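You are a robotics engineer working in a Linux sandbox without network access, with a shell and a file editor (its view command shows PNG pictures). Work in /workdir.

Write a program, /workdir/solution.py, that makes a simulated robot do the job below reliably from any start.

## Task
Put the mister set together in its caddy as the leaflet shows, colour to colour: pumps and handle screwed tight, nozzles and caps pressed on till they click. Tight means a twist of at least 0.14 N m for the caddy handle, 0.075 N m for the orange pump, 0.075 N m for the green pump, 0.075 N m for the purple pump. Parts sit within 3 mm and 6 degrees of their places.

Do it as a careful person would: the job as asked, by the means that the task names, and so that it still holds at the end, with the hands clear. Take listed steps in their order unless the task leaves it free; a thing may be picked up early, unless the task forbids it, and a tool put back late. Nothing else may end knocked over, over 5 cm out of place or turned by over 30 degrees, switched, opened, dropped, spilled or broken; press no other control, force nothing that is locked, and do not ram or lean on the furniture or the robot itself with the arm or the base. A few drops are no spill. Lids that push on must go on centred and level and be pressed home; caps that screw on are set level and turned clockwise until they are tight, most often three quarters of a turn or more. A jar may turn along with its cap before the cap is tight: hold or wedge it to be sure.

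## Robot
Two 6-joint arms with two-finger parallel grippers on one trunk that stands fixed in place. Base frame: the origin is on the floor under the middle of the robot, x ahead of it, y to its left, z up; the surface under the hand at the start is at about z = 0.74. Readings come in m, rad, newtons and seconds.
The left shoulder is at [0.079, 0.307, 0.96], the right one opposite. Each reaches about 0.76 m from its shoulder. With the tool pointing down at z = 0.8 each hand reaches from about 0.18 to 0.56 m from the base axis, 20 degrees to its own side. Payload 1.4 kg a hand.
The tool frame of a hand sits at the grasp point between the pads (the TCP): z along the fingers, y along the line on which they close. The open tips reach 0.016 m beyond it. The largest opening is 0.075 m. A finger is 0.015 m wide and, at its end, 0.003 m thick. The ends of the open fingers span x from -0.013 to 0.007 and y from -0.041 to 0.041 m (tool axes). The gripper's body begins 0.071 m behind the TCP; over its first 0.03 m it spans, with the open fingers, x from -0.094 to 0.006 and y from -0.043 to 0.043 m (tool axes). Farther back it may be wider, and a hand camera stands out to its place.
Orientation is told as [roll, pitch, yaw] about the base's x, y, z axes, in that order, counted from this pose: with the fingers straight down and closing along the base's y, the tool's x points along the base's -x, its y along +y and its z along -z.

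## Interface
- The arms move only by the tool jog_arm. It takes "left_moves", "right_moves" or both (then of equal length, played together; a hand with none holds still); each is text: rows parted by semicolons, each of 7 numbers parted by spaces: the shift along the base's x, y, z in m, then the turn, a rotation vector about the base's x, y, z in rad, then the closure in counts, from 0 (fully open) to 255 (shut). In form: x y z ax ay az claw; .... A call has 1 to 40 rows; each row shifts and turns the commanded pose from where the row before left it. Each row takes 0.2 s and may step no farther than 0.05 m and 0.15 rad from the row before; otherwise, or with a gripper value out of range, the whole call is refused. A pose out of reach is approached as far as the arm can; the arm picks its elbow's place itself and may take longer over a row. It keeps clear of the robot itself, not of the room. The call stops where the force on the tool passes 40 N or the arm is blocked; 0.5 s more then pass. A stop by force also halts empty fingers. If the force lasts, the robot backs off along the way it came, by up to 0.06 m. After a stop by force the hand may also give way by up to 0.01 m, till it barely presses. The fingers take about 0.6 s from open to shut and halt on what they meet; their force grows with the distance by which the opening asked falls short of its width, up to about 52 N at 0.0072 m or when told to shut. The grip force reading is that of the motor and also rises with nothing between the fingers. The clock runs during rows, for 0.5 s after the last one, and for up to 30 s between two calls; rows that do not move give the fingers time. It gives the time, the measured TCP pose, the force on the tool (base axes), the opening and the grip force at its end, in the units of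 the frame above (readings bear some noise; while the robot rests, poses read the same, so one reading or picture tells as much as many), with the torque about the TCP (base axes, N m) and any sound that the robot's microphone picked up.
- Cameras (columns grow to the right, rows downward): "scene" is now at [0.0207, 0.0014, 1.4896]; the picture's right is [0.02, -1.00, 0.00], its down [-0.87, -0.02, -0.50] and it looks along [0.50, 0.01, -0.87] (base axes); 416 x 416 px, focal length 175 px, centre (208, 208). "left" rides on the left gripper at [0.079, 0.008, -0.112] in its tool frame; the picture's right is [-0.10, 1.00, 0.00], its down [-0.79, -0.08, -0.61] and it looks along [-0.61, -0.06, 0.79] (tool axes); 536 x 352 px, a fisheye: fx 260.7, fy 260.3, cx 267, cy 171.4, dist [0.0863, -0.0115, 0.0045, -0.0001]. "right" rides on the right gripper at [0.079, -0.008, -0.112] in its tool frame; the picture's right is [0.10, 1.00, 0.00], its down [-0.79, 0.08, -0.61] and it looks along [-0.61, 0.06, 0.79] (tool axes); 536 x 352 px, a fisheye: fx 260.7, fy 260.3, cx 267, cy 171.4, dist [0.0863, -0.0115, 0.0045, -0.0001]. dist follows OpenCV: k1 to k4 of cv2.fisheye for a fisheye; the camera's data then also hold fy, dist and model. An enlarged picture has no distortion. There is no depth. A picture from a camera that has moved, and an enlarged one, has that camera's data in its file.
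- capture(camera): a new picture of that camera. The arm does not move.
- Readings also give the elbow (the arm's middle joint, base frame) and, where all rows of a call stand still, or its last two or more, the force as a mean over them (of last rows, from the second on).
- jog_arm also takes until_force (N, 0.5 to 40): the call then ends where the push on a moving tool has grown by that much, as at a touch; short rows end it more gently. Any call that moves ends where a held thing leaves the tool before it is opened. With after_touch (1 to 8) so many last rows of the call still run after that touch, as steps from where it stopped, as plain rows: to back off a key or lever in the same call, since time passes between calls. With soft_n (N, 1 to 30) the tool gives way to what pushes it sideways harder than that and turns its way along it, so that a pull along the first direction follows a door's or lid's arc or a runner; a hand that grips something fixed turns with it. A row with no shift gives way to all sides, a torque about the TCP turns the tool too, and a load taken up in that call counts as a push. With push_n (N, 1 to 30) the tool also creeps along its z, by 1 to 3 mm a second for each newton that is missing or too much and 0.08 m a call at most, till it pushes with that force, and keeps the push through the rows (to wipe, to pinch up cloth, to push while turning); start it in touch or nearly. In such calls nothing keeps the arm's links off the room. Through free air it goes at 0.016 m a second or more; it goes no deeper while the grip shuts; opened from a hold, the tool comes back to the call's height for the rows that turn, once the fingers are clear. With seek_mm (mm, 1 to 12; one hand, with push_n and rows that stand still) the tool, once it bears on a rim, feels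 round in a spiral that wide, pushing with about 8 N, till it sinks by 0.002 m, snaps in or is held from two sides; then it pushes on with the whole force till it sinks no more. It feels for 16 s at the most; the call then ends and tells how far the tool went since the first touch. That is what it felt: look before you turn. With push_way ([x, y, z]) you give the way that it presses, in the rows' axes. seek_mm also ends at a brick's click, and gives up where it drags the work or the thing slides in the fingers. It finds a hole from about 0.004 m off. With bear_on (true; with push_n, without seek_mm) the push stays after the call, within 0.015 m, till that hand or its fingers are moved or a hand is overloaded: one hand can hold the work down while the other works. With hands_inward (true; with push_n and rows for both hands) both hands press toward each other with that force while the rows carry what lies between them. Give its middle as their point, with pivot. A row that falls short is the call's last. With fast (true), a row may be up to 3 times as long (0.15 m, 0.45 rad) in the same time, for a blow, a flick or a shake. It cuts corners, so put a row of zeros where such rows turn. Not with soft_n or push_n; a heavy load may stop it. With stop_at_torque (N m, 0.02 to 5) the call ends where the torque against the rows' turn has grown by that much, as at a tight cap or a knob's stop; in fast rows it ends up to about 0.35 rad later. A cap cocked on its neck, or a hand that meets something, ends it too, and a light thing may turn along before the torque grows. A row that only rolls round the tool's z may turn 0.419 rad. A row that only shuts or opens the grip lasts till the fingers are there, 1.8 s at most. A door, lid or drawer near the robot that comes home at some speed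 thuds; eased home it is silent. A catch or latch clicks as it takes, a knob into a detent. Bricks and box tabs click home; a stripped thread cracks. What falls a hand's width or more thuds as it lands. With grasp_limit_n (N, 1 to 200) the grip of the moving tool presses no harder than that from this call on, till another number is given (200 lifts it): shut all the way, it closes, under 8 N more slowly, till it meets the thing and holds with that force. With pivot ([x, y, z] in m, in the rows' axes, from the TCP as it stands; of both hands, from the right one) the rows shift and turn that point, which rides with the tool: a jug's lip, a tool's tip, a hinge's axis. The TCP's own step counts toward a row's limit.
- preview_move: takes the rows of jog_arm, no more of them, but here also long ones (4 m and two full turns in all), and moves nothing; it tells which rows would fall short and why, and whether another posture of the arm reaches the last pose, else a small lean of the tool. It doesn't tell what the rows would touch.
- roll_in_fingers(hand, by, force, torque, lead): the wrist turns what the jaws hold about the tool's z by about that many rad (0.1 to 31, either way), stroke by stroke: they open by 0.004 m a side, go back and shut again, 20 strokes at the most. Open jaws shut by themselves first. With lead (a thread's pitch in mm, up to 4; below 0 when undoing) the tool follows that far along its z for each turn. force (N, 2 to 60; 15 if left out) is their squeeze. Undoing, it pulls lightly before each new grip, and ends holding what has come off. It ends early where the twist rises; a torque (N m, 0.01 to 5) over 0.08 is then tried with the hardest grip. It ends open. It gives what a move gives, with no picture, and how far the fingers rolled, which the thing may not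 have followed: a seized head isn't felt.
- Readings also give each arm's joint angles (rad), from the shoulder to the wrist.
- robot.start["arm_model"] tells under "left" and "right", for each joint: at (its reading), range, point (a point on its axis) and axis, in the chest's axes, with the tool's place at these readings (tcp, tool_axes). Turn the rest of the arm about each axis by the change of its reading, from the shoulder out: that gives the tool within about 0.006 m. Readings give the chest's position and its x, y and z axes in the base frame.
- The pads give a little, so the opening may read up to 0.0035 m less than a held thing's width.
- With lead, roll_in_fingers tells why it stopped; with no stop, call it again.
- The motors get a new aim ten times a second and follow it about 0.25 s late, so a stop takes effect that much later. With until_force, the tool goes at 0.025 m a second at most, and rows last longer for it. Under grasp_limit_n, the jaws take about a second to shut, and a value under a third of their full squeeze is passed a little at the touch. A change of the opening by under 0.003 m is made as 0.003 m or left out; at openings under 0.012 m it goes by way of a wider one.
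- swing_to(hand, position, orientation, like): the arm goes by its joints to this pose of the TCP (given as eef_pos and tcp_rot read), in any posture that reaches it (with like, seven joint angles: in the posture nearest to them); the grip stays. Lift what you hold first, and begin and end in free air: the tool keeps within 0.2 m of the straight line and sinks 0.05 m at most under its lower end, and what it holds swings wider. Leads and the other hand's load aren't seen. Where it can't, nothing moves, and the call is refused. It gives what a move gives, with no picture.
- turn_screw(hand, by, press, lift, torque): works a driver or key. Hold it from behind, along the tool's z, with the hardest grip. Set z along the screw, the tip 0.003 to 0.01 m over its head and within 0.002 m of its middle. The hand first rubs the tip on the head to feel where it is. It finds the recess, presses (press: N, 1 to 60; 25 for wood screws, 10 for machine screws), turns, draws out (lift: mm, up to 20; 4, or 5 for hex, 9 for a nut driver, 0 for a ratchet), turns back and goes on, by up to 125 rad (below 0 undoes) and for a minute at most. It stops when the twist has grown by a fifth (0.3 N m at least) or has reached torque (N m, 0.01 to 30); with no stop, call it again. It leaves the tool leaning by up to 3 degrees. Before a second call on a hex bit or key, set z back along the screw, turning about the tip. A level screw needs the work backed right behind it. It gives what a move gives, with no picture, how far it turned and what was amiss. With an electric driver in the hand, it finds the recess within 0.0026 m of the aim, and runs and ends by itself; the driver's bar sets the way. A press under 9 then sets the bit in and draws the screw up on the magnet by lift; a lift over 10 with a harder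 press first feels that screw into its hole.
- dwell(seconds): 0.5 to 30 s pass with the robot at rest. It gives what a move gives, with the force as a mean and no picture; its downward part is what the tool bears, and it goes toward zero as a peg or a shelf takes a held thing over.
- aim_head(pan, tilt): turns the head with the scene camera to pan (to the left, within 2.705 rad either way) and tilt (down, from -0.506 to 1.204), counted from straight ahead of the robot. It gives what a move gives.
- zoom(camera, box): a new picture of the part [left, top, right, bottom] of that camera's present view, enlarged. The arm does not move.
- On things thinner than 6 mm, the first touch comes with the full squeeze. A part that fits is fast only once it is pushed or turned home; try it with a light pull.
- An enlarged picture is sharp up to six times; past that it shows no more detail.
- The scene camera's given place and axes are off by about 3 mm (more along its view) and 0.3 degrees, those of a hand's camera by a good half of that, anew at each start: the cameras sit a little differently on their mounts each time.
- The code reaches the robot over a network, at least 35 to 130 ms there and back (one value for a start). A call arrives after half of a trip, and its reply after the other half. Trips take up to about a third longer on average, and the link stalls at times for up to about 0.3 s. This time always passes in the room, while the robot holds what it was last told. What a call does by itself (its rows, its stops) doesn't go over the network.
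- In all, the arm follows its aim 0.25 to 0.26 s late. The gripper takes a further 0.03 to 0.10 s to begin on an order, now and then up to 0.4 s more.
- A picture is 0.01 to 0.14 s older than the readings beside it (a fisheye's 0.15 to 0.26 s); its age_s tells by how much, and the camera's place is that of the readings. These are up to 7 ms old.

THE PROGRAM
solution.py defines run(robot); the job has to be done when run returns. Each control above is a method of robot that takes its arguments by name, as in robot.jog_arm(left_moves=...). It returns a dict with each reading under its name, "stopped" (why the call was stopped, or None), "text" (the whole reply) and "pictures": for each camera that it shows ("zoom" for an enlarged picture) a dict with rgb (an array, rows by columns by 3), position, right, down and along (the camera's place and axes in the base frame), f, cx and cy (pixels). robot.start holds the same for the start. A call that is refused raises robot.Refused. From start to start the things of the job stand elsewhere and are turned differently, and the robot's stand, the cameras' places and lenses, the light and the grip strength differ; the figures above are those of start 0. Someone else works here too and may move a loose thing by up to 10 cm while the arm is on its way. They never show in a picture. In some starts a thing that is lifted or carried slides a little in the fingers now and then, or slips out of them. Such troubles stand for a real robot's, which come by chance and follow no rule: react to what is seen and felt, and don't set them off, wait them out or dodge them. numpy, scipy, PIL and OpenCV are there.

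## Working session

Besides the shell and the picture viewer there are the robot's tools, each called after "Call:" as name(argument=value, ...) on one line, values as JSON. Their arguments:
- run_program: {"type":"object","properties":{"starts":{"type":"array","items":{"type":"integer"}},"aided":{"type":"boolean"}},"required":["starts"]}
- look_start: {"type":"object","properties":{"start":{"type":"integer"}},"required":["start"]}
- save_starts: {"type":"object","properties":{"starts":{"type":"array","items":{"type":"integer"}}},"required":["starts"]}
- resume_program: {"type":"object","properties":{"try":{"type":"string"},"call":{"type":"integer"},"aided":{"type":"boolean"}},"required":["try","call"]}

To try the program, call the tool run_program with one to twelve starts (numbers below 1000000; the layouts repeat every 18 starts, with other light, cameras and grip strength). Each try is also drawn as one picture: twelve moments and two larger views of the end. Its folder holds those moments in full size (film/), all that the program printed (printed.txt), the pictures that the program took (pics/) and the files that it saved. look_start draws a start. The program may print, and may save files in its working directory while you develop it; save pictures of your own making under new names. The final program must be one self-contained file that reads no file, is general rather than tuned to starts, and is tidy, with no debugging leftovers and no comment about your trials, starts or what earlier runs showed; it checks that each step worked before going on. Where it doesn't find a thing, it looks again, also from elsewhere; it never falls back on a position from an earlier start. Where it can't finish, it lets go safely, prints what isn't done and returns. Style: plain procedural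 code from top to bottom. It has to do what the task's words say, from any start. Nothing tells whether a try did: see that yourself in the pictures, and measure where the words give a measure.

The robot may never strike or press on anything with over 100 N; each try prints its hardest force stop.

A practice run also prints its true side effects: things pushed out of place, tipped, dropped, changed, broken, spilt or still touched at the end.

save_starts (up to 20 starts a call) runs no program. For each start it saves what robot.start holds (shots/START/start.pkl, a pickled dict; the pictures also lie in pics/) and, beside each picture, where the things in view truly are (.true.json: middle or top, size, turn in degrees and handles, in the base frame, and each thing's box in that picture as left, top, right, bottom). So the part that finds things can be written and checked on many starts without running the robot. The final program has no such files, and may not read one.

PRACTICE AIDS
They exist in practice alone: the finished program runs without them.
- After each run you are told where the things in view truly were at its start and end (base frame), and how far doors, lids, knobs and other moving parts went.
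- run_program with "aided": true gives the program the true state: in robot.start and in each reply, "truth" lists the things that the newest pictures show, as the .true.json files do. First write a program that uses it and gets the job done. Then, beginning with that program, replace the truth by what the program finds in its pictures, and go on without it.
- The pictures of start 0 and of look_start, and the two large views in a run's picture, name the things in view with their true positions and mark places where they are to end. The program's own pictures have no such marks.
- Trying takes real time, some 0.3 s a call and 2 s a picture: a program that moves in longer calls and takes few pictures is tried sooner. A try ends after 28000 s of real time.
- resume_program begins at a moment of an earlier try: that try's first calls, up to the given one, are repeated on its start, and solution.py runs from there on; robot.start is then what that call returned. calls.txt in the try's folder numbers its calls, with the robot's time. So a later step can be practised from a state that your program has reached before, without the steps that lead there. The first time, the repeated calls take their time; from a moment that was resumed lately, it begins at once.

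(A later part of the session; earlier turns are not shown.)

```bash
cd /workdir && wc -l src/*.py && cat src/p9_assembly.py
```

```text
    72 src/dev.py
    65 src/devhook.py
    41 src/kin.py
   236 src/p1_geometry.py
   166 src/p2_motion.py
   140 src/p3_shapes.py
   186 src/p4_vision.py
    86 src/p5_calibration.py
   151 src/p6_planning.py
   397 src/p7_survey.py
   376 src/p8_handling.py
   525 src/p9_assembly.py
    33 src/vis.py
  2474 total
# ---------------------------------------------------------------- setting a part on its seat

# For each kind: the height of its place over its seat's foot; how far above that place it begins its way down, passes
# over its seat, meets the seat's mouth and comes to rest by itself; and the step by which it feels for the mouth.
FITS = {kind: dict(zip(('place', 'rise', 'clear', 'mouth', 'rest', 'step'), np.array(heights) * MM)) for kind, heights in {
    'funnel': (9, 50, 17, 16.8, 0, 0.8), 'bottle': (9, 50, 17.6, 17.5, 0, 0.7), 'pump': (17.5, 95, 65.2, 10.2, 6, 3.0),
    'nozzle': (79.2, 40, 7.7, 7.55, 7.5, 0.9), 'cap': (71, 52, 22, 8.3, 8, 1.0), 'handle': (28.4, 42, 12.6, 12.3, 4, 1.2)}.items()}
# Steps ahead of the camera, the way in which a picture tells least, and across.
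SEARCH = ((0, 0), (0, 0), (1, 0), (-1, 0), (0, 0), (2, 0), (-2, 0), (0.5, 0.6), (-0.5, -0.6), (3, 0), (-3, 0), (0.5, -0.6), (-0.5, 0.6))
PUSH_GRIPS = {'nozzle': 45, 'cap': 35}


def seat_of(name):
    kind, colour = PARTS[name]
    return {'pump': '%s bottle' % colour, 'nozzle': '%s pump' % colour, 'cap': '%s pump' % colour}.get(kind, 'caddy')


def place_of(name):
    kind, colour = PARTS[name]
    across = {'bottle': SOCKETS.get(colour), 'funnel': FUNNEL_HOLE}.get(kind, (0, 0))
    return things[seat_of(name)]['pose'] @ shift([*across, FITS[kind]['place']])


def stack_under(name):
    """The parts that are set in the socket where this one belongs, from the bottle up."""
    below = itertools.takewhile(lambda other: other != name, PARTS)
    return [other for other in below if PARTS[other][1] == PARTS[name][1] and other in things and things[other]['state'] == 'set']


def moved_to(pose, place):
    """A round part's pose, brought to a place with as little turning as it needs."""
    pose = swing(pose[:3, 2], place[:3, 2]) @ pose
    return shift(place[:3, 3] - pose[:3, 3]) @ pose


def refit_caddy(view, reach):
    """Fit the caddy to a picture, starting from where it would stand level on the table. Tells how well it shows."""
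    before = things['caddy']['pose']
    before = standing_at([*before[:2, 3], heading(before[:, 0])], world['table'])
    pose, share, _ = fit(view, [('caddy', np.eye(4))], before, before @ shift(UP * CADDY_TOP),
                         [reach, reach, 1 * MM, 0.002, 0.002, 5 * reach], reach, others_than('caddy'))
    if share > 0.6:
        set_caddy(pose)
    return share


def glance_at_caddy(hand):
    refit_caddy(look(hand, apply(things['caddy']['pose'], UP * CADDY_TOP), 0.11), 6 * MM)


def refit_seat(view, name, reach):
    """Fit what a part goes on to a picture: the caddy, or the stack in its socket. Tells how well it shows."""
    if seat_of(name) == 'caddy':
        return refit_caddy(view, reach)
    stack = stack_under(name)
    pieces = [(things[part]['kind'], inverse(things[stack[0]]['pose']) @ things[part]['pose']) for part in stack]
    socket = place_of(stack[0])
    pose, share, _ = fit(view, pieces, socket, socket, [1.5 * MM, 1.5 * MM, 1 * MM, 0.008, 0.008, 0], reach, others_than(*stack))
    if share > 0.5:
        for part, (_, inner) in zip(stack, pieces):
            things[part]['pose'] = pose @ inner
    return share


def look_at_seat(hand, name):
    """A picture of a part together with its seat."""
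    ends = np.array([middle_of(things[name]), place_of(name)[:3, 3] - UP * 15 * MM])
    return look(hand, ends.mean(0), length(ends[1] - ends[0]) / 2 + (70 if seat_of(name) == 'caddy' else 30) * MM)


def check_both(hand, name, reach):
    """Measure the held part and its seat in one picture."""
    view = look_at_seat(hand, name)
    check_load(hand, view)
    if refit_seat(view, name, reach) < 0.5 and in_picture(view, project(view, place_of(name)[:3, 3]), 40):
        raise Trouble('the seat of the %s is not where it was' % name)


def lip_of(name):
    """The point of a part, in its own frame, that meets the seat's mouth."""
    return UP * (56 * MM if things[name]['kind'] == 'pump' else 0)


def enter(hand, name, spin):
    """Bring a held part down on its seat. Plunges that end in the air show by how much the aim must be trimmed."""
    arm, kind, lip = arms[hand], things[name]['kind'], lip_of(name)
    heights = FITS[kind]
    lead = lead_down(hand, shift(UP * heights['mouth']) @ spin @ inverse(arm['hold']))
    trim = np.zeros(3)

    def go_to(height, drop):
        goal = shift(offset) @ moved_to(spin, place_of(name)) @ shift(UP * height)
        plunge(hand, shift(trim) @ goal @ inverse(arm['hold']), max(drop, height_over_place(name) - height), lead)
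        miss = apply(things[name]['pose'], lip) - apply(goal, lip)
        say('   plunge to %.1f' % (height * 1000), 'miss', miss * 1000, 'trim', trim * 1000)
        if max(length(miss), length(trim)) > 14 * MM:
            raise Trouble('the %s is held up on its way down' % name)
        return miss

    ahead, correction = level(heading(spin[:3, 3] - camera_now(hand)[:3, 3])), np.zeros(3)
    for attempt, (out, across) in enumerate(SEARCH):
        wanted = (out * ahead + across * np.cross(UP, ahead)) * heights['step']
        offset = wanted + correction
        say('  attempt', name, attempt, 'correction %.1f %.1f' % (correction @ ahead * 1000, np.cross(ahead, correction)[2] * 1000))
        if attempt == 0:
            trim = trim - go_to(heights['clear'] + 13 * MM, 18 * MM)
        trim = trim - go_to(heights['clear'] + 6 * MM, 18 * MM) * (0.8 if attempt == 0 else 0.3)
        check_both(hand, name, 4 * MM)
        if kind == 'pump' and any(go_to(heights['clear'] - depth, 18 * MM)[2] > 4 * MM for depth in (8 * MM, 24 * MM)):
            continue
        for count in range(5):
            miss = go_to(heights['mouth'] + 4.5 * MM, 18 * MM)
            trim = trim - 0.5 * miss
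            if length(miss[:2]) < (0.45 + 0.1 * count) * MM and abs(miss[2]) < 2 * MM:
                break
        if kind in PUSH_GRIPS:
            go_to(heights['mouth'] - 1.5 * MM, 24 * MM)
            squeeze(hand, PUSH_GRIPS[kind])
            sink(hand, 0, arm['hold'][:3, 3], 2)
        else:
            go_to(heights['mouth'] - (3 if kind == 'pump' else 6.5) * MM, 27 * MM)
            if kind == 'pump' or height_over_place(name) < heights['mouth'] - 3.5 * MM:
                sink(hand, max(height_over_place(name) - heights['rest'], 0), apply(arm['hold'], lip), 3)
                return
        height, aside = seen_on_seat(hand, name, wanted)
        # A nozzle that is pressed off centre jams on the stem.
        if kind == 'cap' or kind == 'nozzle' and length(aside) < 1.1 * MM:
            if press_home(hand, name, height if height > heights['mouth'] - 3 * MM else None, wanted) or not comes_free(hand, name):
                return
        correction = np.clip(correction - 0.85 * aside, -6 * MM, 6 * MM)
    raise Trouble('the %s does not go in' % name)


def height_over_place(name):
    return apply(inverse(place_of(name)), things[name]['pose'][:3, 3])[2]


def inspect(hand, name, heights):
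    """Look at a part that has been left on its seat at one of some heights. Gives its height over its place."""
    thing = things[name]
    thing['pose'] = place_of(name) @ shift(UP * heights[0])
    view = look_at_seat(hand, name)
    refit_seat(view, name, 4 * MM)
    starts = [place_of(name) @ shift(UP * height) for height in heights]
    others = others_than(name, *stack_under(name)[1:])
    pose, share, _ = max((fit(view, [(thing['kind'], np.eye(4))], start, start, [0.5 * MM, 0.5 * MM, 2 * MM, 0.02, 0.02, 0],
                              3 * MM, others) for start in starts), key=lambda result: result[1])
    off = apply(inverse(place_of(name)), pose[:3, 3])
    say('  inspect', name, 'off', off * 1000, 'tilt %.1f' % np.degrees(angle_between(pose[:3, 2], UP)), 'share %.2f' % share)
    if share < 0.5:
        del things[name]
        raise Trouble('the %s is not on its seat' % name)
    thing['pose'] = pose
    return off[2]


def seen_on_seat(hand, name, wanted=0.0):
    """Where a held part is from where it is wanted, by a picture alone, which holds also while a load bends the arm.

    The picture gives a sight line. Gives the part's height over its place if it is centred, and how far it is aside
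    if it rests on its seat's mouth.
    """
    view = look_at_seat(hand, name)
    check_load(hand, view)
    seat, place = ['caddy'] if seat_of(name) == 'caddy' else stack_under(name), place_of(name)
    pieces = [(things[part]['kind'], inverse(place) @ things[part]['pose']) for part in seat]
    pose, share, _ = fit(view, pieces, place, place, [5 * MM] * 3 + [0.03] * 3, 11 * MM, others_than(*seat), 0)
    if share < 0.5:
        raise Trouble('the seat of the %s does not show' % name)
    eye, foot = apply(place @ inverse(pose), [view['eye'], things[name]['pose'][:3, 3]]) - place[:3, 3] - wanted
    ray = unit(foot - eye)
    over = foot - ray * (foot[:2] @ ray[:2]) / (ray[:2] @ ray[:2])
    beyond = np.clip((FITS[things[name]['kind']]['mouth'] - over[2]) * ray[2] / (ray[2] ** 2 + 0.03), -4 * MM, 4 * MM)
    say('   seen height %.1f beyond %.1f across %.1f dep %.0f' % (over[2] * 1000, beyond * 1000, np.cross(unit(ray * [1, 1, 0]), over)[2] * 1000, -np.degrees(np.arcsin(ray[2]))),
        'foot', foot * 1000, 'tilt', np.degrees(pose[:2, 2]))
    return over[2], (over + beyond * ray) * [1, 1, 0]


def press_home(hand, name, touch=None, wanted=0.0):
    """Press a held part down harder and harder till it snaps. Tells whether it has been pressed in full.

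    Given the height at which the part touched, stop early if it does not give way from there.
    """
    arm = arms[hand]
    aim, load, caught = arm['aim'], bearing(hand, arm['q'], arm['hold'][:3, 3], 1.0), True
    for force in range(3, 28, 3):
        send(hand, np.linspace(arm['aim'], aim + force * load, 4)[1:])
        say('   press', force, world['reading'][hand + '_ft_force'], 'height %.1f' % (height_over_place(name) * 1000))
        if force == 9 and touch is not None and not arm['snapped']:
            caught = seen_on_seat(hand, name, wanted)[0] < touch - 0.7 * MM
        if arm['snapped'] or not caught:
            break
    send(hand, np.linspace(arm['aim'], aim, force // 4 + 2)[1:])
    things[name]['presses'] = things[name].get('presses', 0) + caught
    return caught or arm['snapped']


def comes_free(hand, name):
    """Lift a held part a little and tell whether its seat stays behind; if that comes along, put both back."""
    tool, height = tool_now(hand), min(seen_on_seat(hand, name)[0], FITS[things[name]['kind']]['mouth'] + 2 * MM)
    for wiggle in (0, 5 * MM):
        for side in (1, -1) if wiggle else ():
            glide(hand, shift(UP * 6 * MM + side * wiggle * level(heading(tool[:, 1]) + np.pi / 2)) @ tool, 0.3, learn=False)
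        glide(hand, shift(UP * 14 * MM) @ tool, 0.3, learn=False)
        if seen_on_seat(hand, name)[0] > height + 3 * MM:
            return True
    glide(hand, tool, 0.3, learn=False)
    press_home(hand, name)
    return False


def count_as_set(name):
    things[name].update(state='set', pose=place_of(name))


def leave_on_seat(hand, name):
    """Let go of a part on its seat, and see how it sits."""
    thing = things[name]
    kind, heights = thing['kind'], FITS[thing['kind']]
    highest = {'pump': 14 * MM, 'handle': 7.5 * MM}.get(kind, 4.5 * MM)
    if kind in PUSH_GRIPS and not arms[hand]['snapped']:
        highest = 1.8 * MM if thing.get('presses', 0) > 1 else -np.inf
    let_go(hand, 'started')
    back_off(hand)
    height = inspect(hand, name, [heights['rest'] * (kind in THREADS), heights['mouth']])
    thing.update({'out of sight': True, 'seen closely': True})
    if height > highest or angle_between(thing['pose'][:3, 2], UP) > 0.09:
        thing['state'] = 'started' if kind in (*PUSH_GRIPS, 'pump') else 'loose'
        raise Trouble('the %s has not gone home' % name)
    if kind not in THREADS:
        count_as_set(name)


def set_on_seat(hand, name, spin):
    """Bring a held part to its seat and leave it there, pushed home unless it is to be screwed."""
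    hover = shift(UP * FITS[things[name]['kind']]['rise']) @ spin @ inverse(arms[hand]['hold'])
    travel(hand, motor_angles(hand, hover)[0], pace=0.7)
    rest(hand)
    if seat_of(name) != 'caddy':
        glance_at_caddy(hand)
    check_both(hand, name, 8 * MM)
    enter(hand, name, spin)
    leave_on_seat(hand, name)


def press_again(name):
    """Take hold of a part that has not gone home and press it home, or else lift it off."""
    hand = grasp(name)
    squeeze(hand, PUSH_GRIPS[things[name]['kind']])
    press_home(hand, name)
    if arms[hand]['snapped'] or not comes_free(hand, name):
        leave_on_seat(hand, name)
    else:
        lift(hand, 30 * MM)


# ---------------------------------------------------------------- screwing

# For each kind: the thread's pitch.
THREADS = {'pump': 3 * MM, 'handle': 1 * MM}
STROKE_STEP = np.radians(6)


def plan_strokes(name):
    """The hand, and its poses about the foot of a part, for the longest easy stroke clockwise."""
    kind, foot = things[name]['kind'], shift(place_of(name)[:3, 3] + UP * FITS[things[name]['kind']]['rest'] / 2)
    best = (-np.inf, None, None)
    for hand, lean in itertools.product(HANDS, np.radians(np.arange(-20, 61, 10))):
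        yaws = azimuth_from(hand, foot[:3, 3]) + np.arange(np.pi, -np.pi, -STROKE_STEP)
        tools = np.array([turn(UP * yaw) for yaw in yaws]) @ inverse(hold_for(kind, lean))
        cost = strain_of(hand, foot @ tools, GRIPS[kind][1] + 12 * MM, around(name), 12 * MM)
        q = motor_angles(hand, foot @ tools)[0]
        cost[1:][np.abs(np.diff(q, axis=0)).max(1) > 0.4] = np.inf
        for count in range(4, 19):
            windows = np.lib.stride_tricks.sliding_window_view(cost, count + 1)
            scores = 5 * np.log(count) - (windows.max(1) + windows.mean(1)) / 2
            if scores.max() > best[0]:
                best = (scores.max(), hand, tools[np.argmax(scores):][:count + 1])
                note = (np.degrees(lean), count * 6, windows[np.argmax(scores)].max())
    if best[1] is None:
        raise Cramped('neither hand has room to turn the %s' % name, foot[:3, 3])
    say(' strokes', name, best[1], 'lean %.0f sweep %d cost %.1f' % note)
    return best[1:]


def twist_of(reading, hand, axis):
    """The clockwise twist (N m) that the hand gives about the upright line through a point."""
    lever = np.array(reading[hand + '_eef_pos']) - axis
    return (np.array(reading[hand + '_moment']) + np.cross(lever, reading[hand + '_ft_force']))[2]


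def stroke_once(hand, name, tools, grip, push, **stop):
    """Grip a part, turn it while bearing down, let go and turn back. Gives the angle turned and the twist at its end."""
    arm, kind = arms[hand], things[name]['kind']
    tools = shift(things[name]['pose'][:3, 3]) @ tools
    axis = things[name]['pose'][:3, 3] + UP * GRIPS[kind][0]
    point = apply(inverse(tools[0]), axis)
    path = motor_angles(hand, tools)[0]
    follow(hand, [path[0]], 0.3, learn=False)
    if not squeeze(hand, grip, GRIPS[kind][1]):
        raise Trouble('the fingers have missed the %s' % name)
    pressed = np.array([q + bearing(hand, q, point, push) for q in path])
    pressed += np.clip(np.gradient(pressed, axis=0) / 0.003, -1, 1) * arm['band'] - arm['bias']
    send(hand, np.linspace(arm['aim'], pressed[0], push // 5 + 2)[1:])
    before = tool_now(hand)
    try:
        reading = send(hand, pressed[1:], **stop)
    except Stopped as stopped:
        reading = stopped.args[1]
        if not stop or 'orque' not in str(reading['stopped']):
            raise
    turned = -rotation_vector(tool_now(hand) @ inverse(before))[2]
    twist = twist_of(reading, hand, axis)
    say('   stroke grip %d push %d: turned %.0f twist %.3f' % (grip, push, np.degrees(turned), twist), reading['stopped'],
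        'at', (apply(tool_now(hand), point) - axis) * 1000, 'F', reading[hand + '_ft_force'])
    end = np.argmin(length(path - arm['q']))
    send(hand, np.linspace(arm['aim'], arm['q'] - arm['bias'], push // 5 + 2)[1:])
    open_to(hand, GRIPS[kind][1] + 12 * MM)
    follow(hand, path[end::-1], 0.8, learn=False)
    return turned, twist, bool(reading['stopped'])


def screw_pump(hand, name, tools):
    """Run a pump down on its bottle, then tighten it while bearing down so hard that the bottle holds in its socket."""
    height, turned, tightened = inspect(hand, name, [height_over_place(name)]), 0.0, 0.0
    while tightened < np.radians(240):
        if turned > np.radians(2200):
            raise Trouble('the %s does not run down its thread' % name)
        push = 24 if height < 1.5 * MM else 6 + 6 * int(turned / np.radians(400))
        angle = 0.0
        while angle < np.radians(130):
            angle += max(stroke_once(hand, name, tools, 45 if push > 10 else 25, min(push, 24))[0], STROKE_STEP)
        turned += angle
        tightened += angle * (push >= 24 and height < 1.5 * MM and turned > np.radians(750))
        height = inspect(hand, name, [max(height - angle / (2 * np.pi) * THREADS['pump'], 0), height])
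    if height > 1.5 * MM:
        raise Trouble('the %s is not down on its bottle' % name)


def screw_handle(hand, name, tools):
    """Turn the handle till two strokes in a row end early against a firm twist."""
    thing = things[name]
    turned, checked, firm, limit = thing.get('turned', 0.0), -np.inf, 0, 0.17
    while firm < 2:
        if turned > np.radians(3000) or limit > 0.45:
            raise Trouble('the handle does not come tight')
        height = max(FITS['handle']['rest'] - turned / (2 * np.pi) * THREADS['handle'], 0)
        if turned > checked + np.radians(240):
            checked = turned
            inspect(hand, name, [height])
        thing['pose'] = place_of(name) @ shift(UP * height)
        angle, twist, stopped = stroke_once(hand, name, tools, 26 if turned < np.radians(1900) else 40, 8,
                                            stop_at_torque=limit + 0.05 * firm)
        turned = thing['turned'] = turned + max(angle, STROKE_STEP)
        firm = firm + 1 if stopped and turned > np.radians(1000) else 0
        limit += 0.04 * (stopped and not firm)
    if inspect(hand, name, [0.0]) > 4 * MM:
        raise Trouble('the handle is not down on the caddy')


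def screw(name):
    hand, tools = plan_strokes(name)
    kind = things[name]['kind']
    start = shift(things[name]['pose'][:3, 3]) @ tools[0]
    take_turn(hand)
    open_to(hand, GRIPS[kind][1] + 16 * MM)
    travel(hand, motor_angles(hand, shift(unit(UP - start[:3, 2]) * 40 * MM) @ start)[0])
    rest(hand)
    glance_at_caddy(hand)
    inspect(hand, name, [height_over_place(name)])
    glide(hand, shift(things[name]['pose'][:3, 3]) @ tools[0], 0.3)
    (screw_pump if kind == 'pump' else screw_handle)(hand, name, tools)
    count_as_set(name)
    back_off(hand)
    glance_at_caddy(hand)


# ---------------------------------------------------------------- the job

def is_set(name):
    return name in things and things[name]['state'] == 'set'


def cost_of_taking(name):
    return min([option['cost'] for option in grasps_of(name, False) or grasps_of(name, True)], default=HOPELESS)


def fenced_in(name):
    """Whether a part would be much harder to take than now, once its turn has come and the caddy has filled."""
    now, cost = dict(things), cost_of_taking(name)
    for other, (kind, colour) in PARTS.items():
        if other != name and STEPS.index(kind) <= STEPS.index(PARTS[name][0]):
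            things[other] = dict(new_thing(kind, place_of(other), colour), state='set')
    later = cost_of_taking(name)
    things.clear()
    things.update(now)
    say('  fence', name, 'now %.0f later %.0f' % (cost, later))
    return later > max(AWKWARD, cost + REGRASP_COST)


def clear_the_way():
    """Move aside those parts near the caddy that it would fence in."""
    for name, (kind, _) in PARTS.items():
        if (kind in STEPS[2:] and name in things and things[name]['state'] == 'loose' and not things[name].get('moved')
                and distance_to(things['caddy'], middle_of(things[name])) < 0.12 and fenced_in(name)):
            move_aside(name)


def make_room(name, point):
    """Move aside the loose part that is nearest to a point where a hand finds no room for another part."""
    near = [(float(distance_to(thing, point)), other) for other, thing in things.items()
            if other in PARTS and other != name and thing['state'] == 'loose' and not thing.get('moved')]
    if near and min(near)[0] < 0.2:
        move_aside(min(near)[1])


def put_in(name):
    """Take a part from wherever it is to its place, putting it down on the way where one grasp will not do."""
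    if holder() and arms[holder()]['load'] != name:
        move_aside(arms[holder()]['load'])
    if name not in things:
        survey([name], 6)
    if name not in things:
        raise Trouble('the %s is not to be seen' % name)
    if things[name]['state'] == 'loose':
        things[name]['aside'] = False
    if things[name]['state'] == 'started' and things[name]['kind'] in PUSH_GRIPS:
        press_again(name)
    for _ in range(4):
        if things[name]['state'] in ('loose', 'held'):
            hand = holder() or pick(name)
            pose, on_seat = plan_put(hand, name)
            (set_on_seat if on_seat else put_down)(hand, name, pose)
    if things[name]['state'] == 'started':
        screw(name)
    if not is_set(name):
        raise Trouble('the %s does not get to its place' % name)


def over_seat(name, leeway):
    """How high a part is over its place, if it is within some leeway of the line up from there."""
    foot = apply(inverse(place_of(name)), things[name]['pose'][:3, 3]) if seat_of(name) in things else np.ones(3)
    return foot[2] if length(foot[:2]) < leeway and foot[2] > -20 * MM else np.inf


def free_hand(hand):
    """Bring a hand out of where it got into trouble. It keeps what it holds, unless that may be caught on its seat."""
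    arm, name = arms[hand], arms[hand]['load']
    if name and not still_held(hand):
        let_go(hand, 'loose')
        del things[name]
    elif name and things[name]['kind'] in PUSH_GRIPS and over_seat(name, 12 * MM) < FITS[things[name]['kind']]['mouth'] + MM:
        let_go(hand, 'started')
        things[name]['pose'] = place_of(name) @ shift(UP * FITS[things[name]['kind']]['mouth'] / 2)
    elif name:
        lift(hand, max(40 * MM, FITS[things[name]['kind']]['rise'] - over_seat(name, 30 * MM)))
        if not refit_load(hand, look_at(hand, name, 10 * MM)):
            things[name]['aside'] = True
    if not arm['load'] and tool_now(hand)[2, 3] < world['table'] + 0.2:
        open_to(hand, min(arm['width'] + 8 * MM, FULL_OPENING))
        back_off(hand)


def recover():
    """After a trouble: get the hands clear and look at the table again."""
    world['upset'] = True
    for hand in HANDS:
        free_hand(hand)
    survey([], 0)


def attempt(step, *arguments):
    """Run a step. Gives the trouble that it ran into, if any."""
    try:
        step(*arguments)
    except (Trouble, world['robot'].Refused) as trouble:
        print('Trouble:', trouble.args[0])
        say('TROUBLE', trouble.args[0], _tb.format_exc().count(', in ') and [line.split(', in ')[-1] for line in _tb.format_exc().split('\n') if ', in ' in line])
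        return trouble
    return None


def went_well(step, *arguments):
    """Run a step, and recover if it runs into trouble."""
    world['trouble'] = attempt(step, *arguments)
    for _ in range(3 if world['trouble'] else 0):
        if not attempt(recover):
            break
    return not world['trouble']


def assemble():
    """Put in the parts step by step, those for the far sockets first, turning to another when one gives trouble."""
    tries, step = dict.fromkeys(PARTS, 0), STEPS[0]
    for _ in range(3):
        if went_well(clear_the_way):
            break
    while not all(map(is_set, PARTS)):
        kind = next(PARTS[name][0] for name in PARTS if not is_set(name))
        if kind != step:
            step = kind
            went_well(survey, [], 0)
        held = holder() and arms[holder()]['load']
        name = min((name for name in PARTS if PARTS[name][0] == kind and not is_set(name)),
                   key=lambda name: (name != held, tries[name], -length(place_of(name)[:2, 3])))
        if tries[name] == 7:
            return
        tries[name] += 1
        if not went_well(put_in, name) and isinstance(world['trouble'], Cramped) and tries[name] > 1:
            went_well(make_room, name, world['trouble'].args[1])


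def run(robot):
    start_up(robot)
    if any(not attempt(get_ready) for _ in range(4)):
        assemble()
    for _ in range(2):
        if holder():
            went_well(move_aside, arms[holder()]['load'])
    for hand in HANDS:
        if arms[hand]['load']:
            attempt(let_go, hand, 'loose')
        attempt(park, hand)
    undone = [name for name in PARTS if not is_set(name)]
    print('Not done: ' + ', '.join(undone) if undone else 'The mister set is together.')
```

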